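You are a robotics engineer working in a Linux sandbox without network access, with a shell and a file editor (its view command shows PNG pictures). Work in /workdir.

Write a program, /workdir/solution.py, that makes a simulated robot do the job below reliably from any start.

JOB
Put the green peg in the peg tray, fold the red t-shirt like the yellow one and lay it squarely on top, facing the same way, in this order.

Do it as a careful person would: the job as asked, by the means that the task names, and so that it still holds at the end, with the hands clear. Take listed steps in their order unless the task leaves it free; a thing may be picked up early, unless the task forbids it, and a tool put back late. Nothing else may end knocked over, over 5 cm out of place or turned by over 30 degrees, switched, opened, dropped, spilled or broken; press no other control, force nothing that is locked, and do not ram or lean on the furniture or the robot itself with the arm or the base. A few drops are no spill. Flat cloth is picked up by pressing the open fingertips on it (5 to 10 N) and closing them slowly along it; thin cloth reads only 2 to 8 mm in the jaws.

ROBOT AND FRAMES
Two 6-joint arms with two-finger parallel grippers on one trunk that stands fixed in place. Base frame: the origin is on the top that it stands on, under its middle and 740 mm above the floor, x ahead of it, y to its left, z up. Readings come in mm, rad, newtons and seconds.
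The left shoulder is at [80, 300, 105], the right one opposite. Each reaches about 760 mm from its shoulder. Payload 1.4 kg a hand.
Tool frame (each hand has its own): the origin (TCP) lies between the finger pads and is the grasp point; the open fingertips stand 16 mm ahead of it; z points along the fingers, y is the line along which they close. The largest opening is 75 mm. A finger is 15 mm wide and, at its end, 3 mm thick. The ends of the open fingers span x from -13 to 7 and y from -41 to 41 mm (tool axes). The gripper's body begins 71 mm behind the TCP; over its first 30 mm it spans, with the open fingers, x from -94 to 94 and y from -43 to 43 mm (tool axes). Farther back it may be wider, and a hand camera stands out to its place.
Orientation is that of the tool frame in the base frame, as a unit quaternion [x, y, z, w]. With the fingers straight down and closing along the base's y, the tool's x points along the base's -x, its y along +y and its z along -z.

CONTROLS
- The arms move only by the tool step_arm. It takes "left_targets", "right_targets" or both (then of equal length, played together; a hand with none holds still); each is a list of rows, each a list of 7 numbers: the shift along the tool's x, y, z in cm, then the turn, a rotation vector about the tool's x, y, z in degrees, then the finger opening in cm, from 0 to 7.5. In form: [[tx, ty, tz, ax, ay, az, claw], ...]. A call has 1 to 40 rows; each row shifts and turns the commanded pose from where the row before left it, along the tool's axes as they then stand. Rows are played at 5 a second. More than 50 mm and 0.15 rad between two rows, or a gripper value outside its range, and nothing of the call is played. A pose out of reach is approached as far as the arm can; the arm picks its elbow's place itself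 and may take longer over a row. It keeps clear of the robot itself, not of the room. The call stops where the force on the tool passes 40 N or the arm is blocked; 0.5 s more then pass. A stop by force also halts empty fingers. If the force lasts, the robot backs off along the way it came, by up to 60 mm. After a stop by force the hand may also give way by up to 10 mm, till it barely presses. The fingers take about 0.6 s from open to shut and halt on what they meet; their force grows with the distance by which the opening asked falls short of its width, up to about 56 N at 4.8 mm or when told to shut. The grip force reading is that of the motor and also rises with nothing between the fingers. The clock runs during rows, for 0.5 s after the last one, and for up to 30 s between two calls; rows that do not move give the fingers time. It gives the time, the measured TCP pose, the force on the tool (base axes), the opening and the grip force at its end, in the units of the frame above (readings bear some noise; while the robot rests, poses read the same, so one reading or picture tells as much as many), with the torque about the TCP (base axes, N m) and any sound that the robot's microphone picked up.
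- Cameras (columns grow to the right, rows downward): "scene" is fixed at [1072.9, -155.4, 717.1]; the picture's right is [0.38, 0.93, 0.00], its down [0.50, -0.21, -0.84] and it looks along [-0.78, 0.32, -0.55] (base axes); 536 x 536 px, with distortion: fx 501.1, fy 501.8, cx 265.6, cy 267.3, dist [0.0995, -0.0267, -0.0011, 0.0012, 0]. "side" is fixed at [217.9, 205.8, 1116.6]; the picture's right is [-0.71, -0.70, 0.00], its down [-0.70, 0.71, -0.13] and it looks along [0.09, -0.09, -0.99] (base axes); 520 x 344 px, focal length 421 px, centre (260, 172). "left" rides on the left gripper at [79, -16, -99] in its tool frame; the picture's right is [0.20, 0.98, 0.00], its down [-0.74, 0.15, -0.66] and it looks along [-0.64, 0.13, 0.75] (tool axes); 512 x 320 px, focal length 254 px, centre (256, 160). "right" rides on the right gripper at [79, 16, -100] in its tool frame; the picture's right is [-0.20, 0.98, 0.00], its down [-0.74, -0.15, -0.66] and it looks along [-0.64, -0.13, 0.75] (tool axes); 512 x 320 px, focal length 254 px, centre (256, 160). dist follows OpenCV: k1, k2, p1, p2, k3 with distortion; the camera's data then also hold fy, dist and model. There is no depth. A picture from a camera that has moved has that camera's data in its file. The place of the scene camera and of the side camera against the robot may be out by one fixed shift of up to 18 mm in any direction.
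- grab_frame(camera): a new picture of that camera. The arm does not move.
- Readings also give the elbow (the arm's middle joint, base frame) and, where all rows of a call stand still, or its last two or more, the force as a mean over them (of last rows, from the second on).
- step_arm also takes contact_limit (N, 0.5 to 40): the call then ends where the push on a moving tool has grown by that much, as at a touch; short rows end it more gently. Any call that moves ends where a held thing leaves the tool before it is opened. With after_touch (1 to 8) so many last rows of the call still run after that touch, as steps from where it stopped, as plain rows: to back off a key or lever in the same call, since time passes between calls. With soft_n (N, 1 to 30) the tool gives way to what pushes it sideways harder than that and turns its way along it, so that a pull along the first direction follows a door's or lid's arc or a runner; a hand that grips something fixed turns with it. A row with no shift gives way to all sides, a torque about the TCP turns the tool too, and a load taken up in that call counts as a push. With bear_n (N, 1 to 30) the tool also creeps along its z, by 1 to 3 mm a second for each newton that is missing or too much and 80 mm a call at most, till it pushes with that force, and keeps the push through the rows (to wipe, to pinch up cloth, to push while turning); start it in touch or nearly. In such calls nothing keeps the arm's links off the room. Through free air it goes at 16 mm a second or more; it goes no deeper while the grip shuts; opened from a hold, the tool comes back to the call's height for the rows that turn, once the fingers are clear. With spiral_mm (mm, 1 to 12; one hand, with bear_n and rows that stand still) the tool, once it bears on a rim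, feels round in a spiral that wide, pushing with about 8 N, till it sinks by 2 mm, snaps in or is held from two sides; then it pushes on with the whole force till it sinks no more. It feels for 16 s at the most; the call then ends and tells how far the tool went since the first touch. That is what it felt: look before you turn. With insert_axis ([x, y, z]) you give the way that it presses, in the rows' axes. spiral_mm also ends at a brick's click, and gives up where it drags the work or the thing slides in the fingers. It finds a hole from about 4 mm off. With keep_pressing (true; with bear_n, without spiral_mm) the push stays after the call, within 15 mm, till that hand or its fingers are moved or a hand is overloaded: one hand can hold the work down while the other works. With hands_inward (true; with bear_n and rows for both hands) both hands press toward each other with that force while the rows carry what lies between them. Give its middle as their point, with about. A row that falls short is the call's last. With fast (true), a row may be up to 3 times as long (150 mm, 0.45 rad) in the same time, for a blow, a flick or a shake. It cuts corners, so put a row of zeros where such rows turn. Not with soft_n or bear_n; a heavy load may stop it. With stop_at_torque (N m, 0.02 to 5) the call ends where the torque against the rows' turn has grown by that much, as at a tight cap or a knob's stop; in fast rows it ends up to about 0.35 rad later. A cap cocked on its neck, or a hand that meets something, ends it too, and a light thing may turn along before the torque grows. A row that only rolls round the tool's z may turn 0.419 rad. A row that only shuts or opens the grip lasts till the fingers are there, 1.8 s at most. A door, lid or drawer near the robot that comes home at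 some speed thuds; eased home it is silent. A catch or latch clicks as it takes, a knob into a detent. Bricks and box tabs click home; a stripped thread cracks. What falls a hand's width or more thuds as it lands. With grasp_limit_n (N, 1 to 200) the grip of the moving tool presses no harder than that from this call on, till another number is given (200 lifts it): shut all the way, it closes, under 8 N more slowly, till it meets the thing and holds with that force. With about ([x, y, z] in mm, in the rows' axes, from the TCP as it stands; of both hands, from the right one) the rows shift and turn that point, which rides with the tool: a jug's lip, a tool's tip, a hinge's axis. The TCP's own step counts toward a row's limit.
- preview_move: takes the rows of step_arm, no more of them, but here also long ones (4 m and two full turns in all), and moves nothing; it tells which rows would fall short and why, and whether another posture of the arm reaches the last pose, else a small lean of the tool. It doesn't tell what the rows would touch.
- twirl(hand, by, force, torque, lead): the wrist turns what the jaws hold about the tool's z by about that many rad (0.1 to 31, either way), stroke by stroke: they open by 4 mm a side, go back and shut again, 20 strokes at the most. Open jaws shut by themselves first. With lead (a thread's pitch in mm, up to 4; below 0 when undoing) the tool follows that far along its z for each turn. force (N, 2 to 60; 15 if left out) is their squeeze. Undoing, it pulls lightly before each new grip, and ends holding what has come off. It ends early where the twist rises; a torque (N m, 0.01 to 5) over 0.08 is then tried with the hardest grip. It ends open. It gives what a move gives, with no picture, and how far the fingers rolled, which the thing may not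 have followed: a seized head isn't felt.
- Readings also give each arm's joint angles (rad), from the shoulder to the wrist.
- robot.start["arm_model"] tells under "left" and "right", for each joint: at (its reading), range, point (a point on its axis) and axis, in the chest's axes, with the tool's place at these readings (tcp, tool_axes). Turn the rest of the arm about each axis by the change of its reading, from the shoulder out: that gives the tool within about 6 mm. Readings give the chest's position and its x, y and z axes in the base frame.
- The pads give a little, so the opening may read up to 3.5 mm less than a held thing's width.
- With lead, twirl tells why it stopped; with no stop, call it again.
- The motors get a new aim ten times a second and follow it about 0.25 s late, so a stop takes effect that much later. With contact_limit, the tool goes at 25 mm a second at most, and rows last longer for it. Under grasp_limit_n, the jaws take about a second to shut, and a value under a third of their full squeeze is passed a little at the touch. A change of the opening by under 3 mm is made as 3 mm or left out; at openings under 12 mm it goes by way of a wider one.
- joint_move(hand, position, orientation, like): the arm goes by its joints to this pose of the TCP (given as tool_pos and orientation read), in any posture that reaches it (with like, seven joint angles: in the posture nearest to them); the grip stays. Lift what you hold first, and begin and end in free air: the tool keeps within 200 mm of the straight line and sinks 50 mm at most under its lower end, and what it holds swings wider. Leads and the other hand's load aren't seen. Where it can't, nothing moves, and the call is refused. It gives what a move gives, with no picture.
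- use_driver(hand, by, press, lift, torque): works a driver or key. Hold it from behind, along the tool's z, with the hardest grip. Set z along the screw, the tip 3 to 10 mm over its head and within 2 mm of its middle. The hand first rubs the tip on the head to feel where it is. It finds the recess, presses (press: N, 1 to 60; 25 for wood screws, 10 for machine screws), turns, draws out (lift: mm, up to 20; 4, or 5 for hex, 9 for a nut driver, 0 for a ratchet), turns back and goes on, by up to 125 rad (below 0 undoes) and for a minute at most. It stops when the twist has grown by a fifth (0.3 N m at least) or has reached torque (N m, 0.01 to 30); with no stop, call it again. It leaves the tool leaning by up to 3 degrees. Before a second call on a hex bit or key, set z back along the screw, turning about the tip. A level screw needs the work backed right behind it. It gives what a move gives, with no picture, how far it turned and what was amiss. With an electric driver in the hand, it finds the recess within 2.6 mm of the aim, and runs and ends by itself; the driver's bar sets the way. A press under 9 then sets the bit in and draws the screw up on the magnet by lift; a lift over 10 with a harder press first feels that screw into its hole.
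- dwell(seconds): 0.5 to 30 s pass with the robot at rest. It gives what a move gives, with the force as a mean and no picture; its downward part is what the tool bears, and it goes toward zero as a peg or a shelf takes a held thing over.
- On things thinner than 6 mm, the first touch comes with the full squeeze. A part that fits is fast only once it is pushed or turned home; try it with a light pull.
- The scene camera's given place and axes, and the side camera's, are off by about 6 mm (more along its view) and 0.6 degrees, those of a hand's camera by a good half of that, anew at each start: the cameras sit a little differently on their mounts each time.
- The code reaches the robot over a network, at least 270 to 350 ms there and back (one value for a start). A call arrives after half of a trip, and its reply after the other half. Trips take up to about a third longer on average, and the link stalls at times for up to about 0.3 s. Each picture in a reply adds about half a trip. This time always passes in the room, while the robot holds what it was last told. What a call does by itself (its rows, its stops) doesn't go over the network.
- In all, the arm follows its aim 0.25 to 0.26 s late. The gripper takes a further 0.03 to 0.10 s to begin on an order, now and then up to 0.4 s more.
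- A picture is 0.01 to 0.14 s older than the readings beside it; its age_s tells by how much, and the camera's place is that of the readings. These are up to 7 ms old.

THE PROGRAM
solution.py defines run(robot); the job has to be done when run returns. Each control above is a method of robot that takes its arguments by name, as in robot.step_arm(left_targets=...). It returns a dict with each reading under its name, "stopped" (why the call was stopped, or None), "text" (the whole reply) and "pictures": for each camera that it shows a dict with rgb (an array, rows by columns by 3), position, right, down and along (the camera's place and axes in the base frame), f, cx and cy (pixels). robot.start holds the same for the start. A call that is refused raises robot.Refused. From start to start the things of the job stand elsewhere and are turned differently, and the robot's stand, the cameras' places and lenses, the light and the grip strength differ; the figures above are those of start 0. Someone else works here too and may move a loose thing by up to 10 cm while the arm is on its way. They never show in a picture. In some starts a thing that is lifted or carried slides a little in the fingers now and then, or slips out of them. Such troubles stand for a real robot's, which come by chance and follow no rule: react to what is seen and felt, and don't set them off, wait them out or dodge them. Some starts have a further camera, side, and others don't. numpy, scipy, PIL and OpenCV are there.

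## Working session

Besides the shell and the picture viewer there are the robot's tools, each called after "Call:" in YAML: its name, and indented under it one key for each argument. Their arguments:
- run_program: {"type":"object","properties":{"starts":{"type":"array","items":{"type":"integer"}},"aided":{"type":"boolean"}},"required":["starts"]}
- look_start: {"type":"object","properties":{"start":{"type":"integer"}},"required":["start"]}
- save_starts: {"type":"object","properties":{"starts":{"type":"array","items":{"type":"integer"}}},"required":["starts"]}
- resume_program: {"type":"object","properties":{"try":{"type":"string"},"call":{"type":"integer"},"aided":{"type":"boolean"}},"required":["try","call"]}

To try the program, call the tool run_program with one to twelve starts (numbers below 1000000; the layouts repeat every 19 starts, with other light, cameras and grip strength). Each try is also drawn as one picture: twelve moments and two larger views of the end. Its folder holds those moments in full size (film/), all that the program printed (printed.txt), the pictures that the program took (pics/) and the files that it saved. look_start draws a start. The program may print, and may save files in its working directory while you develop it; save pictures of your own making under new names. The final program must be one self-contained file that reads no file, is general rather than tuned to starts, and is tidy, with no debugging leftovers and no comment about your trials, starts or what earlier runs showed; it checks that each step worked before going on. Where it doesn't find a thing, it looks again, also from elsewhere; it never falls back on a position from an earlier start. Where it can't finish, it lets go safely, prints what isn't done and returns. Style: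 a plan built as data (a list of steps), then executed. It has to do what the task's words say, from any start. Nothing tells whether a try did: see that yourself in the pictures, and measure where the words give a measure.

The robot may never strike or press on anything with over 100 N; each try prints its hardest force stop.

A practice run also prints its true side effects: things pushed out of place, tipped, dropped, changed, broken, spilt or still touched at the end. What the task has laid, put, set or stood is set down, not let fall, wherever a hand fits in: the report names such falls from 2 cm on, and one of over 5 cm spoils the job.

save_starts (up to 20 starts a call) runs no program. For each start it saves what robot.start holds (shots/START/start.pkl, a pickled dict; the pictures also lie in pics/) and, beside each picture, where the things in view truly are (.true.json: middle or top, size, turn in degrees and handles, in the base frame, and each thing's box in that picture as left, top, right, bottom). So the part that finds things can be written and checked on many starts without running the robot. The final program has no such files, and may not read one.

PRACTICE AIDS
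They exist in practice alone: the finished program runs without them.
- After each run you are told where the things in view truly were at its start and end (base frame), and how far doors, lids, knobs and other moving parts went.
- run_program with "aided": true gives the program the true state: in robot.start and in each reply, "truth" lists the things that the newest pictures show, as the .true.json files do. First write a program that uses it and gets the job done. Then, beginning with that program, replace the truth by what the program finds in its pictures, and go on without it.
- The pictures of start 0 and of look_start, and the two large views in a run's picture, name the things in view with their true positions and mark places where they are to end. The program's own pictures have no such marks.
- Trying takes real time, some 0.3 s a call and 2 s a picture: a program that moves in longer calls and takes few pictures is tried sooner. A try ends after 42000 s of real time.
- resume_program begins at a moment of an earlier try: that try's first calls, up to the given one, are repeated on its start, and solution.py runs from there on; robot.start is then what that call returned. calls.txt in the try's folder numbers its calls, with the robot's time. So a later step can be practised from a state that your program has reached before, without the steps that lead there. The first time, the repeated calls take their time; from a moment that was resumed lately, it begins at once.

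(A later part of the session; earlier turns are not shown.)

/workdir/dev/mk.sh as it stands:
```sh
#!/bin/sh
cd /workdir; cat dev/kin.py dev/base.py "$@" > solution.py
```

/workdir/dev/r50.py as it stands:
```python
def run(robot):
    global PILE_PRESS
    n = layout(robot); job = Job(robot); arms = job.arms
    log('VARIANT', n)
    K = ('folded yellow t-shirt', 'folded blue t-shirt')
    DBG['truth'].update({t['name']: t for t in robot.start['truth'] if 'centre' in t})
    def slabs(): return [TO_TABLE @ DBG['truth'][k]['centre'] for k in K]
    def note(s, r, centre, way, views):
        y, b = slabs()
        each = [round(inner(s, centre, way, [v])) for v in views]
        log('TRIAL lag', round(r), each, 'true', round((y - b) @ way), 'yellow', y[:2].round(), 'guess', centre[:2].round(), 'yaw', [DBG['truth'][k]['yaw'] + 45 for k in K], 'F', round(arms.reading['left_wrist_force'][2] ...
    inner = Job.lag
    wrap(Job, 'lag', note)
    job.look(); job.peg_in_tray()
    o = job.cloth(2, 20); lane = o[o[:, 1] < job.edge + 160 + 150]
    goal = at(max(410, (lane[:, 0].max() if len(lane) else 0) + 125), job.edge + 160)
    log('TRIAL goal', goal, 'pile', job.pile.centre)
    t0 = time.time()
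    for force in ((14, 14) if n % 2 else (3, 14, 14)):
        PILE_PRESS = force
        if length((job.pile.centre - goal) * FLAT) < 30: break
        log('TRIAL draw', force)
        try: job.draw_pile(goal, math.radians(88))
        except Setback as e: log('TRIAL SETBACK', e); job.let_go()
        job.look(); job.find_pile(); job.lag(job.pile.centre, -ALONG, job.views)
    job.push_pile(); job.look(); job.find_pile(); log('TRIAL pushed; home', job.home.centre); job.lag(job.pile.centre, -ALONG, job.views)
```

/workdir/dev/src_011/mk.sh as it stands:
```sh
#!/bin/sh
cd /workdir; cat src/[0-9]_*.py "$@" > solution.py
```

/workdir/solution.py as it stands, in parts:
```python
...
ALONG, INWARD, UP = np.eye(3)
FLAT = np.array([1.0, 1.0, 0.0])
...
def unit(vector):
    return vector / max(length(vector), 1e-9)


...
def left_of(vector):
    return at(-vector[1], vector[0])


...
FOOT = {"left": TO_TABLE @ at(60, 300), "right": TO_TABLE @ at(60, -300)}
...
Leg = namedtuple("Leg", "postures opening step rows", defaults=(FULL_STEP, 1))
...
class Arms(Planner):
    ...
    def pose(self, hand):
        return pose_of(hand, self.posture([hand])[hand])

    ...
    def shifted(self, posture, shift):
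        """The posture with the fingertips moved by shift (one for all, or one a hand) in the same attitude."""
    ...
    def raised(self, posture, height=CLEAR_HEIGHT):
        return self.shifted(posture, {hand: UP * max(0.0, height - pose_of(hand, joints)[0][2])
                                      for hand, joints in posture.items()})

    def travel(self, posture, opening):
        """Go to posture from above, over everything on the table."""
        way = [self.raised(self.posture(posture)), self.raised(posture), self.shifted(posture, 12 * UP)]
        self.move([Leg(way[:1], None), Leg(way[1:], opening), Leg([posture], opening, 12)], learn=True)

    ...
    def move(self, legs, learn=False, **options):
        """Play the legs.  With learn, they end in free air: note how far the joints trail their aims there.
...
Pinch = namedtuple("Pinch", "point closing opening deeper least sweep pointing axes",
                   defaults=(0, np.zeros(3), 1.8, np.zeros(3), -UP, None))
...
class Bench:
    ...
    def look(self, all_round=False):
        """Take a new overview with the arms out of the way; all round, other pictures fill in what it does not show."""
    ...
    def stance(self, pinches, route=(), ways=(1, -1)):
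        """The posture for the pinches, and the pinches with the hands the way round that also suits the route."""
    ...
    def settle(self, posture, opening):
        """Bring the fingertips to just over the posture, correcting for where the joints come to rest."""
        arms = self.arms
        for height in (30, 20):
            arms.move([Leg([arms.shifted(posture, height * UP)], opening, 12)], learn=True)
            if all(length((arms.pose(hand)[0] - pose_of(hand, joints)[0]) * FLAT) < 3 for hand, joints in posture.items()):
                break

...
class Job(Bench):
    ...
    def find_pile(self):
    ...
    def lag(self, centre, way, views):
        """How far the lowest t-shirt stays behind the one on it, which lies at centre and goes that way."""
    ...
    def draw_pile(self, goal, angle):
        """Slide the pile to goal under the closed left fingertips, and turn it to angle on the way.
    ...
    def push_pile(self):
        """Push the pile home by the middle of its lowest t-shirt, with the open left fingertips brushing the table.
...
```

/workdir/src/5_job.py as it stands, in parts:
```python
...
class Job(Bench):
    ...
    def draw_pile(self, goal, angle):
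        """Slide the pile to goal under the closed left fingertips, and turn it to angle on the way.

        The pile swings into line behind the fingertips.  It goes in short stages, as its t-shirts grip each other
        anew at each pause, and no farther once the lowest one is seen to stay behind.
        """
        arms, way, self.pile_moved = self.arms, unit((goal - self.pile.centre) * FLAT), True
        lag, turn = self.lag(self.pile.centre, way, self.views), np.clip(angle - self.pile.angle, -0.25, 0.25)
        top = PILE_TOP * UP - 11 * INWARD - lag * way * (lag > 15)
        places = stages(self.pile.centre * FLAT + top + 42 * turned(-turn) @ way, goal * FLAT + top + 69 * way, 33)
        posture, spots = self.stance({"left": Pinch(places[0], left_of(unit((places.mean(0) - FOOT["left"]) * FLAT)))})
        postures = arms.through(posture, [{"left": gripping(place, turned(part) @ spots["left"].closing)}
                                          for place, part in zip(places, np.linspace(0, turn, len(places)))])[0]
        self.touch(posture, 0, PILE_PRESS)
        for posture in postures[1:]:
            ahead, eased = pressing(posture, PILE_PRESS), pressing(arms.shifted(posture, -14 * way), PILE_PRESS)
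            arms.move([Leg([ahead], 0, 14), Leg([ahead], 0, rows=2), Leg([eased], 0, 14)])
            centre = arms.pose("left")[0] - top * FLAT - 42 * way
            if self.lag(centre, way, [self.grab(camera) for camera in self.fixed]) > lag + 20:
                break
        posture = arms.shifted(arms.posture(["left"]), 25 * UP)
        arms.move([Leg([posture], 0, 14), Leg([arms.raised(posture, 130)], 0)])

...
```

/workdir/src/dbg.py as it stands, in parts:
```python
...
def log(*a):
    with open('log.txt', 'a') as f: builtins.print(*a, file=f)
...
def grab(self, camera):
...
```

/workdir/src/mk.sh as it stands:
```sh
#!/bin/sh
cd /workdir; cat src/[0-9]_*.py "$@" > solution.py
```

```bash
cd /workdir; ls runs | tail -14; for d in runs/054*; do echo $d; grep "TRIAL\|SETBACK\|stopped" $d/log.txt | cut -c1-200; done
```

```text
048_start580
048_start7
049_start3
049_start557
049_start576
049_start7
054_start11
054_start2
054_start3
054_start4
054_start5
054_start576
054_start7
054_start8
runs/054_start11
runs/054_start2
TRIAL goal [ 627. -215.    0.] pile [ 738. -210.   39.]
TRIAL draw 3
TRIAL lag 0 [0] true -6 yellow [ 717. -221.] guess [ 738. -210.] yaw [95.0, 92.0] F 4
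TRIAL lag 0 [0, 0] true -5 yellow [ 716. -221.] guess [ 740. -218.] yaw [95.0, 92.0] F 4
TRIAL lag 0 [0, 0] true -5 yellow [ 676. -215.] guess [ 702. -213.] yaw [94.0, 91.0] F 6
TRIAL lag 0 [0, 0] true -5 yellow [ 645. -214.] guess [ 671. -212.] yaw [94.0, 92.0] F 12
TRIAL lag 0 [0, 0] true -5 yellow [ 624. -212.] guess [ 648. -212.] yaw [94.0, 91.0] F 6
TRIAL lag 0 [0, 0] true -4 yellow [ 605. -214.] guess [ 628. -215.] yaw [94.0, 91.0] F 8
TRIAL lag 0 [0] true -4 yellow [ 605. -214.] guess [ 626. -202.] yaw [94.0, 91.0] F 3
TRIAL pushed; home [ 738. -210.   39.]
TRIAL lag 0 [0] true -4 yellow [ 605. -214.] guess [ 756. -198.] yaw [94.0, 91.0] F 2
runs/054_start3
TRIAL goal [ 539. -153.    0.] pile [ 754. -152.   39.]
TRIAL draw 14
TRIAL lag 0 [0] true 0 yellow [ 764. -169.] guess [ 754. -152.] yaw [86.0, 84.0] F 3
TRIAL lag 0 [0, 0] true 1 yellow [ 764. -168.] guess [ 755. -153.] yaw [87.0, 84.0] F 13
TRIAL lag 0 [0, 0] true 1 yellow [ 747. -167.] guess [ 737. -153.] yaw [88.0, 85.0] F 10
TRIAL lag 0 [0, 0] true -1 yellow [ 712. -169.] guess [ 703. -157.] yaw [89.0, 87.0] F 13
TRIAL lag 0 [0, 0] true -1 yellow [ 684. -171.] guess [ 675. -160.] yaw [90.0, 87.0] F 14
TRIAL lag 0 [0, 0] true -1 yellow [ 656. -173.] guess [ 647. -163.] yaw [91.0, 88.0] F 8
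TRIAL lag 0 [0, 0] true -1 yellow [ 626. -175.] guess [ 615. -165.] yaw [92.0, 89.0] F 7
TRIAL lag 0 [0, 0] true -1 yellow [ 576. -170.] guess [ 569. -161.] yaw [93.0, 90.0] F 9
TRIAL lag 0 [0, 0] true -1 yellow [ 552. -173.] guess [ 543. -165.] yaw [94.0, 91.0] F 9
TRIAL lag 0 [0] true -1 yellow [ 552. -173.] guess [ 540. -156.] yaw [94.0, 91.0] F 3
TRIAL pushed; home [ 754. -152.   39.]
TRIAL lag 0 [0] true -1 yellow [ 552. -173.] guess [ 734. -152.] yaw [94.0, 91.0] F 3
runs/054_start4
TRIAL goal [ 519. -177.    0.] pile [ 696. -182.   39.]
TRIAL draw 3
TRIAL lag 0 [0] true -3 yellow [ 692. -177.] guess [ 696. -182.] yaw [91.0, 88.0] F 4
TRIAL lag 0 [0, 0] true -1 yellow [ 682. -177.] guess [ 693. -189.] yaw [90.0, 88.0] F 7
TRIAL lag 0 [0, 0] true -1 yellow [ 663. -175.] guess [ 671. -187.] yaw [90.0, 87.0] F 10
TRIAL lag 0 [0, 0] true 0 yellow [ 624. -179.] guess [ 634. -189.] yaw [88.0, 86.0] F 8
TRIAL lag 0 [0, 0] true 1 yellow [ 598. -173.] guess [ 605. -183.] yaw [87.0, 84.0] F 2
TRIAL lag 0 [0, 0] true 2 yellow [ 570. -173.] guess [ 570. -184.] yaw [86.0, 83.0] F 1
TRIAL lag 0 [0, 0] true 4 yellow [ 551. -172.] guess [ 546. -179.] yaw [84.0, 82.0] F 0
TRIAL lag 0 [0, 0] true 5 yellow [ 515. -173.] guess [ 506. -179.] yaw [83.0, 81.0] F 2
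TRIAL lag 0 [0] true 5 yellow [ 515. -173.] guess [ 518. -180.] yaw [83.0, 81.0] F 3
TRIAL pushed; home [ 696. -182.   39.]
TRIAL lag 0 [0] true 5 yellow [ 515. -173.] guess [ 700. -170.] yaw [83.0, 81.0] F 3
runs/054_start5
TRIAL goal [ 445. -177.    0.] pile [ 612. -170.   39.]
TRIAL draw 14
TRIAL lag 0 [0] true -7 yellow [ 601. -164.] guess [ 612. -170.] yaw [97.0, 95.0] F 3
TRIAL lag 0 [0, 0] true -6 yellow [ 600. -163.] guess [ 615. -184.] yaw [97.0, 95.0] F 14
TRIAL lag 0 [0, 0] true -6 yellow [ 574. -165.] guess [ 587. -185.] yaw [96.0, 94.0] F 10
TRIAL lag 0 [0, 0] true -4 yellow [ 529. -165.] guess [ 542. -184.] yaw [95.0, 92.0] F 8
TRIAL lag 0 [0, 0] true -2 yellow [ 500. -170.] guess [ 512. -188.] yaw [93.0, 91.0] F 8
TRIAL lag 0 [0, 0] true -1 yellow [ 469. -172.] guess [ 480. -189.] yaw [92.0, 90.0] F 9
TRIAL lag 0 [0, 0] true 0 yellow [ 435. -173.] guess [ 444. -189.] yaw [91.0, 89.0] F 10
TRIAL lag 0 [0] true 0 yellow [ 435. -173.] guess [ 442. -178.] yaw [91.0, 89.0] F 3
TRIAL pushed; home [ 612. -170.   39.]
TRIAL lag 0 [0] true 0 yellow [ 435. -173.] guess [ 602. -166.] yaw [91.0, 89.0] F 3
runs/054_start576
TRIAL goal [ 671. -163.    0.] pile [ 756. -154.   39.]
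TRIAL draw 3
TRIAL lag 0 [0] true -8 yellow [ 765. -165.] guess [ 756. -154.] yaw [98.0, 95.0] F 4
TRIAL lag 0 [0, 0] true -6 yellow [ 756. -163.] guess [ 751. -159.] yaw [96.0, 94.0] F 7
TRIAL lag 0 [0, 0] true -8 yellow [ 725. -161.] guess [ 720. -160.] yaw [99.0, 96.0] F 8
TRIAL lag 0 [0, 0] true -7 yellow [ 709. -162.] guess [ 702. -163.] yaw [100.0, 98.0] F 9
TRIAL lag 0 [0, 0] true -8 yellow [ 674. -170.] guess [ 667. -169.] yaw [100.0, 98.0] F 9
TRIAL lag 0 [0] true -8 yellow [ 674. -170.] guess [ 664. -160.] yaw [100.0, 98.0] F 2
TRIAL pushed; home [ 756. -154.   39.]
TRIAL lag 0 [0] true -8 yellow [ 674. -170.] guess [ 746. -144.] yaw [100.0, 98.0] F 4
runs/054_start7
TRIAL goal [ 611. -227.    0.] pile [ 752. -224.   39.]
TRIAL draw 14
TRIAL lag 0 [0] true -8 yellow [ 758. -219.] guess [ 752. -224.] yaw [97.0, 95.0] F 4
TRIAL lag 0 [0, 0] true -7 yellow [ 757. -218.] guess [ 748. -230.] yaw [97.0, 95.0] F 8
TRIAL lag 0 [0, 0] true -7 yellow [ 746. -218.] guess [ 734. -229.] yaw [98.0, 95.0] F 12
TRIAL lag 0 [0, 0] true -7 yellow [ 716. -223.] guess [ 704. -233.] yaw [98.0, 95.0] F 12
TRIAL lag 0 [0, 0] true -7 yellow [ 691. -226.] guess [ 679. -234.] yaw [97.0, 95.0] F 9
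TRIAL lag 0 [0, 0] true -7 yellow [ 663. -227.] guess [ 650. -235.] yaw [97.0, 94.0] F 10
TRIAL lag 0 [0, 0] true -6 yellow [ 637. -230.] guess [ 624. -237.] yaw [97.0, 94.0] F 15
TRIAL lag 0 [0] true -6 yellow [ 637. -230.] guess [ 630. -236.] yaw [97.0, 94.0] F 2
TRIAL pushed; home [ 752. -224.   39.]
TRIAL lag 0 [0] true -6 yellow [ 637. -230.] guess [ 758. -220.] yaw [97.0, 94.0] F 4
runs/054_start8
TRIAL goal [ 643. -165.    0.] pile [ 816. -154.   39.]
TRIAL draw 3
TRIAL lag 0 [0] true -3 yellow [ 792. -158.] guess [ 816. -154.] yaw [91.0, 88.0] F 3
TRIAL lag 0 [0, 0] true -3 yellow [ 791. -159.] guess [ 813. -156.] yaw [90.0, 88.0] F 8
TRIAL lag 0 [0, 0] true -3 yellow [ 755. -158.] guess [ 778. -155.] yaw [90.0, 88.0] F 7
TRIAL lag 0 [0, 0] true -2 yellow [ 733. -160.] guess [ 755. -158.] yaw [91.0, 88.0] F 10
TRIAL lag 0 [0, 0] true -3 yellow [ 718. -161.] guess [ 739. -161.] yaw [91.0, 89.0] F 5
TRIAL lag 0 [0, 0] true -2 yellow [ 665. -165.] guess [ 688. -164.] yaw [90.0, 88.0] F 5
TRIAL lag 0 [0, 0] true -2 yellow [ 636. -163.] guess [ 659. -162.] yaw [91.0, 88.0] F 6
TRIAL lag 0 [0, 0] true -2 yellow [ 624. -163.] guess [ 645. -163.] yaw [91.0, 88.0] F 8
TRIAL lag 0 [0] true -2 yellow [ 624. -163.] guess [ 644. -158.] yaw [91.0, 88.0] F 3
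TRIAL pushed; home [ 816. -154.   39.]
TRIAL lag 0 [0] true -2 yellow [ 624. -163.] guess [ 826. -126.] yaw [91.0, 88.0] F 4
```

```bash
cd /workdir; ls runs/054_start5 runs/054_start5/pics | head -60; tail -3 runs/054_start5/snaps.txt | cut -c1-1500; tail -5 runs/054_start5/calls.txt | cut -c1-200
```

```text
runs/054_start5:
calls.txt
film
film.png
log.txt
pics
printed.txt
snaps.txt
solution.py
states.pkl

runs/054_start5/pics:
000_left.json
000_left.png
000_right.json
000_right.png
000_scene.json
000_scene.png
000_side.json
000_side.png
003_left.json
003_left.png
004_right.json
004_right.png
007_side.json
007_side.png
008_scene.json
008_scene.png
009_side.json
009_side.png
015_side.json
015_side.png
016_scene.json
016_scene.png
018_side.json
018_side.png
019_scene.json
019_scene.png
021_side.json
021_side.png
022_scene.json
022_scene.png
024_side.json
024_side.png
025_scene.json
025_scene.png
027_side.json
027_side.png
028_scene.json
028_scene.png
030_side.json
030_side.png
031_scene.json
031_scene.png
035_side.json
035_side.png
050_side.json
050_side.png
('put_peg', ('scene',), {'green peg': {'name': 'green peg', 'centre': [181.0, -95.0, 8.0], 'size': [102.0, 18.0, 16.0], 'yaw': 174.0, 'tilt': 0, 'foot_top_z': [0.0, 16.0]}, 'red t-shirt': {'name': 'red t-shirt', 'centre': [230.0, 71.0, 26.0], 'corners': [[329.0, 91.0, 23.0], [202.0, 203.0, 7.0], [139.0, 2.0, 8.0], [300.0, -23.0, 5.0]], 'top_z': 73.0, 'own_corners': [[219.0, 87.0, 1.0], [213.0, 20.0, 1.0], [210.0, -22.0, 5.0], [219.0, 169.0, 1.0]], 'lies_open': 0.24, 'neck': [163.0, -23.0, 1.0]}, 'folded yellow t-shirt': {'name': 'folded yellow t-shirt', 'centre': [430.0, 185.0, 28.0], 'size': [189.0, 229.0, 21.0], 'yaw': 46.0, 'tilt': 0, 'foot_top_z': [18.0, 39.0]}, 'folded blue t-shirt': {'name': 'folded blue t-shirt',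 'centre': [431.0, 184.0, 10.0], 'size': [189.0, 229.0, 21.0], 'yaw': 44.0, 'tilt': 0, 'foot_top_z': [-2.0, 22.0]}, 'peg tray': {'name': 'peg tray', 'centre': [321.0, 423.0, 15.0], 'size': [150.0, 85.0, 30.0], 'yaw': 76.0, 'tilt': 0, 'foot_top_z': [0.0, 30.0]}, 'blue peg': {'name': 'blue peg', 'centre': [301.0, 433.0, 13.0], 'size': [102.0, 18.0, 16.0], 'yaw': 79.0, 'tilt': 0, 'foot_top_z': [5.0, 21.0]}})
('put_peg', ('side',), {'green peg': {'name': 'green peg', 'centre': [181.0, -95.0, 8.0], 'size': [102.0, 18.0, 16.0], 'yaw': 174.0, 'tilt': 0, 'foot_top_z': [0.0, 16.0]}, 'red t-shirt': {'name': 'red t-shirt', 'centre': [230.0, 71.0, 26.0], 'corners': [[329.0, 91.0, 23.0], [202.0, 203.0, 7.0], [139.0, 2.0, 8.0], [300.0, -23.0, 5.0]], 'top_z': 73.0, 'own_corners': [[219.0, 87.0, 1.0], [213.0, 20.0, 1.0], [210.0, -22.0, 5.0], [219.0, 169.0, 1.0]], 'lies_open': 0.24, 'neck': [163.0, -23.0, 1.0]}, 'folded yellow t-shirt': {'name': 'folded yellow t-shirt', 'centre': [430.0, 185.0, 28.0], 'size': [189.0, 229.0, 21.0], 'yaw': 46.0, 'tilt': 0, 'foot_top_z': [18.0, 39.0]}, 'folded blue t-shirt': {'name': 'folded blue t-shirt', 'centre': [431.0, 184.0, 10.0], 'size': [189.0, 229.0, 21.0], 'yaw': 44.0, 'tilt': 0, 'foot_top_z': [-2.0, 22.0]}, 'peg tray': {'name': 'peg tray', 'centre': [321.0, 423.0, 15.0], 'size': [150.0, 85.0, 30.0], 'yaw': 76.0, 'tilt': 0, 'foot_top_z': [0.0, 30.0]}, 'blue peg': {'name': 'blue peg', 'centre': [301.0, 433.0, 13.0], 'size': [102.0, 18.0, 16.0], 'yaw': 79.0, 'tilt': 0, 'foot_top_z': [5.0, 21.0]}})
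('put_peg', ('side',), {'green peg': {'name': 'green peg', 'centre': [181.0, -95.0, 8.0], 'size': [102.0, 18.0, 16.0], 'yaw': 174.0, 'tilt': 0, 'foot_top_z': [0.0, 16.0]}, 'red t-shirt': {'name': 'red t-shirt', 'centre': [231.0, 71.0, 23.0], 'corners': [[329.0, 99.0, 9.0], [195.0, 203.0, 3.0], [146.0, -16.0, 2.0], [300.0, -23.0, 5.0]], 'top_z': 68.0, 'own_corners': [[219.0, 87.0, 1.0], [213.0, 20.0, 1.0], [210.0, -22.0, 5.0], [219.0, 169.0, 1.0]], 'lies_open': 0.25, 'neck': [163.0, -26.0, 1.0]}, 'folded yellow t-shirt': {'name': 'folded yellow t-shirt', 'centre': [430.0, 185.0, 28.0], 'size': [189.0, 229.0, 21.0], 'yaw': 46.0, 'tilt': 0, 'foot_top_z': [18.0, 39.0]}, 'folded blue t-shirt': {'name': 'folded blue t-shirt', 'centre': [431.0, 184.0, 10.0], 'size': [189.0, 229.0, 21.0], 'yaw': 44.0, 'tilt': 0, 'foot_top_z': [-2.0, 22.0]}, 'peg tray': {'name': 'peg tray', 'centre': [321.0, 423.0, 15.0], 'size': [150.0, 85.0, 30.0], 'yaw': 76.0, 'tilt': 0, 'foot_top_z': [0.0, 30.0]}, 'blue peg': {'name': 'blue peg', 'centre': [301.0, 433.0, 13.0], 'size': [102.0, 18.0, 16.0], 'yaw': 79.0, 'tilt': 0, 'foot_top_z': [5.0, 21.0]}})
37 72.0 s step_arm
38 73.7 s step_arm
39 76.0 s step_arm
40 82.2 s step_arm
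41 82.5 s grab_frame
```

View /workdir/runs/054_start5/film.png

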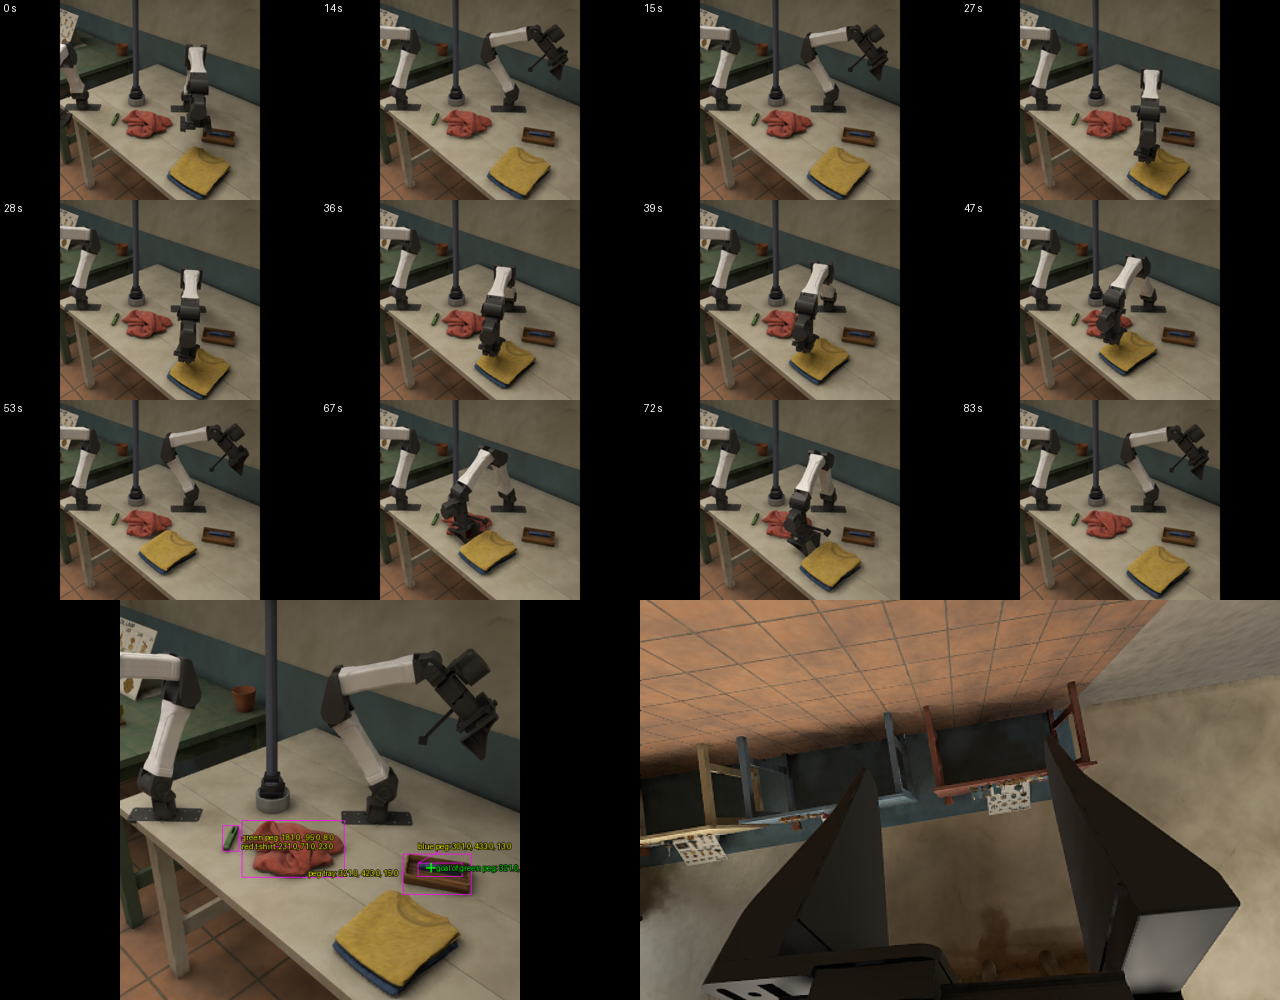

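```bash
cd /workdir; python3 - <<'EOF'
s=open('/workdir/dev/r50.py').read()
i=s.index("    t0 = time.time()")
s=s[:i]+'''    def shove(by):
        c = job.pile.centre * FLAT; arms.boxes = [job.tray]
        a = c + 135 * ALONG + 36 * UP
        posture, spots = job.stance({"left": Pinch(a, left_of(unit((a - FOOT["left"]) * FLAT)))})
        arms.travel(arms.shifted(posture, 40 * UP), 0); job.settle(arms.shifted(posture, -20 * UP), 0)
        y0 = None
        for k in range(12):
            posture = arms.shifted(posture, -12 * ALONG); arms.move([Leg([posture], 0, 12)])
            job.grab('left'); y, b = slabs(); log('TRIAL shove', arms.pose('left')[0], y[:2].round(), round((b - y)[0]))
            if (b - y)[0] > by or y[0] < c[0] - 60: break
        posture = arms.shifted(arms.posture(['left']), 10 * ALONG)
        arms.move([Leg([posture], 0, 12), Leg([arms.raised(posture, 130)], 0)])
    shove(24 if n % 2 else 40)
    home = job.home; job.pile_moved = True
    job.look(); job.find_pile()
    job.draw_pile(goal, math.radians(88))
    job.look(); job.find_pile(); job.lag(job.pile.centre, -ALONG, job.views)
    job.push_pile(); job.grab('left'); job.look(); job.find_pile(); log('TRIAL pushed; home', job.home.centre); job.lag(job.pile.centre, -ALONG, job.views)
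'''
open('/workdir/dev/r51.py','w').write(s)
EOF
src/mk.sh src/dbg.py dev/r51.py; python3 -m py_compile solution.py
```

```text
(no output)
```

Call:
run_program:
  starts: [5,15,16,24,34]
  aided: true

```text
start 5: the program ran to its end; ended at 104 s after 57 calls; force stops 0; side effects: none; picture: runs/055_start5/film.png
truly, at the start (base frame, mm): green peg middle [181.0, -95.0, 8.0], turned 174.0 degrees; peg tray top [321.0, 423.0, 5.0], turned 76.0 degrees; red t-shirt middle [230.0, 71.0, 26.0], its own corners (two of the hem, then the upper outer ends) [[219.0, 87.0, 1.0], [213.0, 20.0, 1.0], [210.0, -22.0, 5.0], [219.0, 169.0, 1.0]], the middle of its top edge [163.0, -23.0, 1.0], 24% lying open; folded yellow t-shirt middle [541.0, 309.0, 31.0], turned 52.0 degrees; folded blue t-shirt middle [536.0, 304.0, 10.0], turned 50.0 degrees; peg tray middle [321.0, 423.0, 15.0], turned 76.0 degrees; blue peg middle [301.0, 433.0, 13.0], turned 79.0 degrees
truly, at the end (base frame, mm): green peg middle [181.0, -95.0, 8.0], turned 174.0 degrees; peg tray top [321.0, 423.0, 5.0], turned 76.0 degrees; red t-shirt middle [231.0, 71.0, 23.0], its own corners (two of the hem, then the upper outer ends) [[219.0, 87.0, 1.0], [213.0, 20.0, 1.0], [210.0, -22.0, 5.0], [219.0, 169.0, 1.0]], the middle of its top edge [163.0, -26.0, 2.0], 25% lying open; blue peg middle [301.0, 433.0, 13.0], turned 79.0 degrees; peg tray middle [321.0, 423.0, 15.0], turned 76.0 degrees

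start 15: the program ran to its end; ended at 97 s after 52 calls; force stops 0; side effects: none; picture: runs/055_start15/film.png
truly, at the start (base frame, mm): green peg middle [247.0, -120.0, 8.0], turned -99.0 degrees; peg tray top [412.0, 441.0, 5.0], turned 23.0 degrees; red t-shirt middle [297.0, 48.0, 26.0], its own corners (two of the hem, then the upper outer ends) [[283.0, 61.0, 1.0], [293.0, -5.0, 1.0], [300.0, -47.0, 5.0], [264.0, 141.0, 1.0]], the middle of its top edge [255.0, -58.0, 1.0], 24% lying open; peg tray middle [412.0, 441.0, 15.0], turned 23.0 degrees; folded yellow t-shirt middle [557.0, 251.0, 31.0], turned 50.0 degrees; blue peg middle [408.0, 463.0, 13.0], turned 26.0 degrees; folded blue t-shirt middle [552.0, 247.0, 10.0], turned 48.0 degrees
truly, at the end (base frame, mm): green peg middle [247.0, -120.0, 8.0], turned -99.0 degrees; peg tray top [412.0, 441.0, 5.0], turned 23.0 degrees; red t-shirt middle [297.0, 49.0, 24.0], its own corners (two of the hem, then the upper outer ends) [[283.0, 61.0, 1.0], [293.0, -5.0, 1.0], [300.0, -47.0, 5.0], [264.0, 141.0, 1.0]], the middle of its top edge [255.0, -60.0, 1.0], 24% lying open; blue peg middle [408.0, 463.0, 13.0], turned 26.0 degrees; peg tray middle [412.0, 441.0, 15.0], turned 23.0 degrees

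start 16: the program ran to its end; ended at 92 s after 48 calls; force stops 0; side effects: none; picture: runs/055_start16/film.png
truly, at the start (base frame, mm): green peg middle [233.0, -151.0, 8.0], turned -134.0 degrees; peg tray top [401.0, 396.0, 5.0], turned 48.0 degrees; red t-shirt middle [354.0, 79.0, 26.0], its own corners (two of the hem, then the upper outer ends) [[345.0, 96.0, 1.0], [333.0, 30.0, 1.0], [326.0, -12.0, 5.0], [353.0, 178.0, 1.0]], the middle of its top edge [279.0, -8.0, 1.0], 24% lying open; peg tray middle [401.0, 396.0, 15.0], turned 48.0 degrees; blue peg middle [388.0, 415.0, 13.0], turned 51.0 degrees; folded yellow t-shirt middle [578.0, 270.0, 31.0], turned 44.0 degrees; folded blue t-shirt middle [578.0, 267.0, 10.0], turned 42.0 degrees
truly, at the end (base frame, mm): green peg middle [233.0, -151.0, 8.0], turned -134.0 degrees; peg tray top [401.0, 396.0, 5.0], turned 48.0 degrees; red t-shirt middle [355.0, 81.0, 22.0], its own corners (two of the hem, then the upper outer ends) [[344.0, 96.0, 1.0], [333.0, 30.0, 1.0], [327.0, -11.0, 6.0], [353.0, 179.0, 1.0]], the middle of its top edge [279.0, -11.0, 2.0], 25% lying open; blue peg middle [388.0, 415.0, 13.0], turned 51.0 degrees; peg tray middle [401.0, 396.0, 15.0], turned 48.0 degrees

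start 24: the program ran to its end; ended at 105 s after 58 calls; force stops 0; side effects: none; picture: runs/055_start24/film.png
truly, at the start (base frame, mm): green peg middle [181.0, -95.0, 8.0], turned 174.0 degrees; peg tray top [321.0, 423.0, 5.0], turned 76.0 degrees; red t-shirt middle [230.0, 71.0, 26.0], its own corners (two of the hem, then the upper outer ends) [[219.0, 87.0, 1.0], [213.0, 20.0, 1.0], [210.0, -22.0, 5.0], [219.0, 169.0, 1.0]], the middle of its top edge [163.0, -23.0, 1.0], 24% lying open; folded yellow t-shirt middle [541.0, 309.0, 31.0], turned 52.0 degrees; folded blue t-shirt middle [536.0, 304.0, 10.0], turned 50.0 degrees; peg tray middle [321.0, 423.0, 15.0], turned 76.0 degrees; blue peg middle [301.0, 433.0, 13.0], turned 79.0 degrees
truly, at the end (base frame, mm): green peg middle [181.0, -95.0, 8.0], turned 174.0 degrees; peg tray top [321.0, 423.0, 5.0], turned 76.0 degrees; red t-shirt middle [245.0, 82.0, 22.0], its own corners (two of the hem, then the upper outer ends) [[227.0, 91.0, 1.0], [227.0, 28.0, 1.0], [226.0, -14.0, 5.0], [221.0, 175.0, 1.0]], the middle of its top edge [180.0, -21.0, 2.0], 25% lying open; blue peg middle [301.0, 433.0, 13.0], turned 79.0 degrees; peg tray middle [321.0, 423.0, 15.0], turned 76.0 degrees

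start 34: the program ran to its end; ended at 97 s after 51 calls; force stops 0; side effects: none; picture: runs/055_start34/film.png
truly, at the start (base frame, mm): green peg middle [247.0, -120.0, 8.0], turned -99.0 degrees; peg tray top [412.0, 441.0, 5.0], turned 23.0 degrees; red t-shirt middle [297.0, 48.0, 26.0], its own corners (two of the hem, then the upper outer ends) [[283.0, 61.0, 1.0], [293.0, -5.0, 1.0], [300.0, -47.0, 5.0], [264.0, 141.0, 1.0]], the middle of its top edge [255.0, -58.0, 1.0], 24% lying open; peg tray middle [412.0, 441.0, 15.0], turned 23.0 degrees; folded yellow t-shirt middle [557.0, 251.0, 31.0], turned 50.0 degrees; blue peg middle [408.0, 463.0, 13.0], turned 26.0 degrees; folded blue t-shirt middle [552.0, 247.0, 10.0], turned 48.0 degrees
truly, at the end (base frame, mm): green peg middle [247.0, -120.0, 8.0], turned -99.0 degrees; peg tray top [412.0, 441.0, 5.0], turned 23.0 degrees; red t-shirt middle [300.0, 50.0, 22.0], its own corners (two of the hem, then the upper outer ends) [[281.0, 60.0, 1.0], [293.0, -6.0, 1.0], [300.0, -47.0, 5.0], [264.0, 141.0, 1.0]], the middle of its top edge [257.0, -63.0, 2.0], 24% lying open; blue peg middle [408.0, 463.0, 13.0], turned 26.0 degrees; peg tray middle [412.0, 441.0, 15.0], turned 23.0 degrees
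```

```bash
cd /workdir; for d in runs/055*; do echo $d; grep "TRIAL\|SETBACK\|stopped" $d/log.txt | cut -c1-200; done; python3 - <<'EOF'
import cv2,glob,numpy as np
t=[]
for d in sorted(glob.glob('/workdir/runs/055*')):
    f=sorted(glob.glob(d+'/film/*.png')+glob.glob(d+'/film/*.jpg'))
    im=cv2.imread(d+'/film.png')[600:1000,120:520]; t.append(im)
cv2.imwrite('/workdir/dev/o0.png',np.hstack(t))
EOF
```

```text
runs/055_start15
TRIAL goal [ 468.9 -223.     0. ] pile [ 576. -212.   39.]
TRIAL shove [ 700.9 -214.5   22.1] [ 571. -216.] -6
TRIAL shove [ 693.5 -210.8   22.7] [ 571. -216.] -6
TRIAL shove [ 677.7 -215.6   25.5] [ 570. -216.] -5
TRIAL shove [ 669.5 -210.6   27.3] [ 563. -219.] 2
TRIAL shove [ 657.1 -215.6   28.2] [ 552. -221.] 11
TRIAL shove [ 644.  -207.4   27.7] [ 540. -225.] 21
TRIAL shove [ 630.8 -214.    28.7] [ 528. -228.] 32
TRIAL lag 30 [30] true 31 yellow [ 528. -228.] guess [ 530. -226.] yaw [106.0, 93.0] F 2
TRIAL lag 29 [29, 25] true 33 yellow [ 527. -228.] guess [ 532. -240.] yaw [105.0, 93.0] F 15
TRIAL lag 30 [30, 25] true 36 yellow [ 501. -226.] guess [ 505. -239.] yaw [102.0, 90.0] F 8
TRIAL lag 31 [31, 26] true 39 yellow [ 478. -223.] guess [ 479. -235.] yaw [100.0, 87.0] F 7
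TRIAL lag 33 [33] true 40 yellow [ 478. -223.] guess [ 480. -220.] yaw [100.0, 87.0] F 4
TRIAL pushed; home [ 576. -212.   39.]
TRIAL lag 0 [0] true 1 yellow [ 571. -214.] guess [ 574. -210.] yaw [96.0, 92.0] F 3
runs/055_start16
TRIAL goal [ 534.9 -237.     0. ] pile [ 600. -228.   39.]
TRIAL shove [ 718.5 -226.4   19.4] [ 600. -218.] -2
TRIAL shove [ 715.3 -225.4   25.5] [ 600. -218.] -2
TRIAL shove [ 703.6 -229.6   30.4] [ 596. -218.] 1
TRIAL shove [ 695.3 -227.7   31.2] [ 588. -220.] 10
TRIAL shove [ 677.3 -226.4   30.7] [ 571. -219.] 25
TRIAL shove [ 670.7 -225.2   31.4] [ 564. -221.] 31
TRIAL shove [ 656.3 -229.9   32.8] [ 552. -222.] 43
TRIAL lag 33 [33] true 43 yellow [ 552. -222.] guess [ 548. -234.] yaw [93.0, 87.0] F 4
TRIAL lag 37 [0, 37] true 44 yellow [ 550. -222.] guess [ 551. -242.] yaw [92.0, 87.0] F 14
TRIAL lag 37 [0, 37] true 44 yellow [ 549. -221.] guess [ 549. -243.] yaw [92.0, 87.0] F 13
TRIAL lag 35 [35] true 45 yellow [ 549. -221.] guess [ 540. -234.] yaw [92.0, 87.0] F 3
TRIAL pushed; home [ 600. -228.   39.]
TRIAL lag 0 [0] true 14 yellow [ 589. -213.] guess [ 590. -224.] yaw [93.0, 87.0] F 4
runs/055_start24
TRIAL goal [ 441. -177.    0.] pile [ 610. -166.   39.]
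TRIAL shove [ 735.4 -167.9   27.4] [ 601. -164.] -7
TRIAL shove [ 725.4 -162.9   26. ] [ 601. -164.] -7
TRIAL shove [ 715.7 -167.8   31.6] [ 596. -165.] -3
TRIAL shove [ 703.3 -161.8   31.5] [ 584. -165.] 8
TRIAL shove [ 691.2 -168.    32.6] [ 572. -168.] 20
TRIAL shove [ 679.1 -161.    32.3] [ 561. -173.] 30
TRIAL lag 26 [26] true 30 yellow [ 561. -173.] guess [ 568. -174.] yaw [106.0, 95.0] F 2
TRIAL lag 25 [25, 0] true 30 yellow [ 561. -173.] guess [ 577. -191.] yaw [106.0, 95.0] F 10
TRIAL lag 26 [26, 0] true 32 yellow [ 523. -174.] guess [ 538. -190.] yaw [103.0, 92.0] F 10
TRIAL lag 26 [26, 0] true 35 yellow [ 496. -178.] guess [ 510. -194.] yaw [102.0, 91.0] F 10
TRIAL lag 27 [27, 0] true 36 yellow [ 462. -178.] guess [ 476. -194.] yaw [100.0, 89.0] F 9
TRIAL lag 28 [28, 0] true 37 yellow [ 430. -177.] guess [ 442. -193.] yaw [98.0, 87.0] F 9
TRIAL lag 29 [29] true 37 yellow [ 430. -177.] guess [ 432. -176.] yaw [98.0, 87.0] F 4
TRIAL pushed; home [ 610. -166.   39.]
TRIAL lag 0 [0] true 3 yellow [ 590. -173.] guess [ 598. -174.] yaw [91.0, 90.0] F 3
runs/055_start34
TRIAL goal [ 455. -227.    0.] pile [ 566. -218.   39.]
TRIAL shove [ 690.3 -220.7   23.7] [ 571. -216.] -6
TRIAL shove [ 683.1 -216.8   28.7] [ 571. -216.] -6
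TRIAL shove [ 669.3 -220.4   30.2] [ 563. -218.] 1
TRIAL shove [ 661.  -217.3   30.4] [ 555. -218.] 8
TRIAL shove [ 644.9 -221.    30.5] [ 540. -220.] 24
TRIAL lag 23 [23] true 24 yellow [ 540. -220.] guess [ 532. -222.] yaw [96.0, 93.0] F 2
TRIAL lag 25 [25, 23] true 26 yellow [ 538. -220.] guess [ 535. -230.] yaw [95.0, 93.0] F 12
TRIAL lag 24 [24, 22] true 26 yellow [ 519. -222.] guess [ 515. -232.] yaw [94.0, 91.0] F 16
TRIAL lag 25 [25, 23] true 28 yellow [ 491. -223.] guess [ 486. -233.] yaw [92.0, 90.0] F 13
TRIAL lag 24 [24, 23] true 29 yellow [ 466. -224.] guess [ 461. -234.] yaw [91.0, 89.0] F 8
TRIAL lag 24 [24] true 29 yellow [ 466. -224.] guess [ 458. -226.] yaw [91.0, 89.0] F 4
TRIAL pushed; home [ 566. -218.   39.]
TRIAL lag 0 [0] true -1 yellow [ 555. -223.] guess [ 548. -224.] yaw [92.0, 92.0] F 4
runs/055_start5
TRIAL goal [ 445. -177.    0.] pile [ 612. -170.   39.]
TRIAL shove [ 737.9 -173.    27.1] [ 601. -164.] -7
TRIAL shove [ 728.5 -168.6   26.9] [ 601. -164.] -7
TRIAL shove [ 717.8 -172.2   30.9] [ 596. -165.] -4
TRIAL shove [ 709.5 -168.5   31.1] [ 588. -166.] 5
TRIAL shove [ 690.9 -170.2   30.3] [ 570. -167.] 23
TRIAL shove [ 682.8 -169.    30.9] [ 561. -168.] 30
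TRIAL lag 23 [23] true 30 yellow [ 561. -168.] guess [ 574. -174.] yaw [101.0, 95.0] F 2
TRIAL lag 26 [22, 26] true 30 yellow [ 561. -168.] guess [ 580. -188.] yaw [101.0, 95.0] F 10
TRIAL lag 28 [28, 27] true 33 yellow [ 525. -170.] guess [ 542. -188.] yaw [99.0, 93.0] F 10
TRIAL lag 29 [29, 28] true 33 yellow [ 492. -170.] guess [ 508. -188.] yaw [96.0, 91.0] F 10
TRIAL lag 29 [29, 28] true 35 yellow [ 465. -173.] guess [ 479. -189.] yaw [95.0, 89.0] F 10
TRIAL lag 29 [29, 29] true 37 yellow [ 431. -173.] guess [ 445. -189.] yaw [93.0, 87.0] F 10
TRIAL lag 30 [30] true 37 yellow [ 431. -173.] guess [ 438. -176.] yaw [93.0, 87.0] F 4
TRIAL pushed; home [ 612. -170.   39.]
TRIAL lag 0 [0] true 6 yellow [ 584. -170.] guess [ 596. -176.] yaw [89.0, 89.0] F 3
```

View /workdir/dev/o0.png

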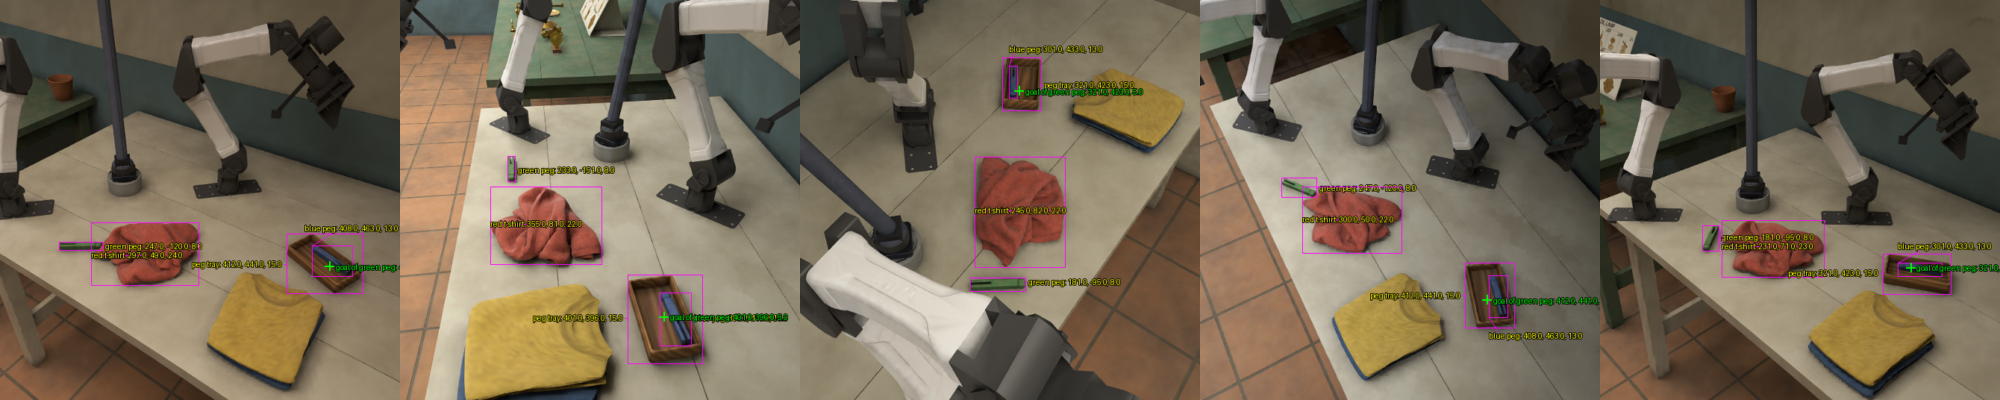

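```bash
cd /workdir; sed -i 's/for camera in self.fixed\]) > lag + 20:/for camera in self.fixed]) > lag + 15:/' src/5_job.py; cat dev/fin2.py; python3 - <<'EOF'
import cv2,glob,numpy as np
t=[]
for s in (583,585,576,584):
    d=glob.glob(f'/workdir/runs/043_start{s}')[0]
    f=cv2.imread(d+'/film.png')
    a=f[600:1000,120:520]; b=cv2.resize(f[400:600,700:900],(400,400),interpolation=cv2.INTER_CUBIC)
    t.append(np.vstack([a,b]))
cv2.imwrite('/workdir/dev/o0.png',np.hstack(t))
EOF
cat runs/043_start583/printed.txt runs/043_start585/printed.txt
```

```text
"""python3 dev/fin2.py RUN [starts]: unaided runs; packet (after laying, at the end) against the yellow seen before laying"""
import sys,os,pickle; sys.path.insert(0,'/workdir/dev')
from rep import *
run=sys.argv[1]; only=sys.argv[2:]; ims=[]
base=pickle.load(open('/workdir/shots/0/start.pkl','rb')); arms=S.Arms(R(base)); arms.posture=lambda hands=S.HANDS: S.PARKED
def fmap(v,c,z): return v.map([c],z)
def fit(field,z):
    field=field.copy(); field[S.GRID[...,1]>-20]=np.minimum(field[S.GRID[...,1]>-20],0)
    o=S.blobs(field,6000); c,a=o[0].mean(0),math.pi/2
    for step,reach in ((4,70),(1,8)): c,a,_=S.fit_shape(field,S.FOLDED,c,a+np.radians(step*np.arange(-7,8)),reach,200)
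    return c,a
def crop(v,c,a,z=55,k=1.3):
    up=S.toward(a); rt=-S.left_of(up); Y,X=np.meshgrid(np.arange(150,-150,-1/k),np.arange(-130,130,1/k),indexing='ij')
    im=cv2.remap(v.picture['rgb'][:,:,::-1].copy(),v.pixels(c*S.FLAT+X[...,None]*rt+Y[...,None]*up+z*S.UP),None,cv2.INTER_CUBIC)
    return np.uint8(np.clip(im*(170/max(1,np.percentile(im,80))),0,255)),lambda x,y:(int((x+130)*k),int((150-y)*k))
for d in sorted(glob.glob(f'/workdir/runs/{run}_start*'),key=lambda d:int(d.split('start')[1])):
    s=d.split('start')[1]
    if only and s not in only: continue
    fs=sorted(glob.glob(d+'/pics/*.png')); cam=os.environ.get('CAM') or fs[-1].split('_')[-1][:-4]
    hand=max(i for i,f in enumerate(fs) if f.endswith('right.png'))
    V=lambda f:S.View(cam,load(f),arms)
    pre=V([f for f in fs[:hand] if f.endswith(cam+'.png')][-1]); after=[f for f in fs[hand:] if f.endswith(cam+'.png')]; lay=V(after[0]); end=V(after[-1])
    c,a=fit(fmap(pre,'yellow',39),39); up=S.toward(a); rt=-S.left_of(up)
    o=S.blobs(fmap(lay,'red',52)*(S.GRID[...,1]<0),8000)[0]; x,y=(o-c)@rt,(o-c)@up
    E=lambda p,m:(np.median(p[m&(p<0)]),np.median(p[m&(p>0)]))
    xs,ys=E(x,abs(y)<70),E(y,abs(x)<60); n,cl=lay.collar(c*S.FLAT+(ys[1]-2)*up+60*S.UP,up,36); n=n+c
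    print(f'{s:>4} {cam:5} pics {len(fs)} edges L R B T (+ = outside the yellow 176x216): {-xs[0]-88:+4.0f} {xs[1]-88:+4.0f} {-ys[0]-108:+4.0f} {ys[1]-108:+4.0f}  extremes {-x.min()-88:+4.0f} {x.max()-88:+4.0f} {-y.min()-108:+4.0f} {y.max()-108:+4.0f}  size {np.ptp(x):.0f} {np.ptp(y):.0f} collar {(n-c)@rt:+3.0f} {(n-c)@up:+4.0f} {cl:.2f} yaw {math.degrees(a):.0f}')
    im,px=crop(lay,c,a); cv2.rectangle(im,px(-88,108),px(88,-108),(0,255,255),1); cv2.putText(im,s,(5,15),0,0.55,(0,255,255),1); ims.append(im)
    try: c2,a2=fit(fmap(end,'red',55),55)
    except IndexError: c2,a2=c,a
    im,px=crop(end,c2,a2); cv2.putText(im,s+' end',(5,15),0,0.55,(0,255,255),1); ims.append(im)
for k in range(0,len(ims),12): cv2.imwrite(f'/workdir/dev/o{k//12}.png',mont(ims[k:k+12],4))
Done.
Done.
```

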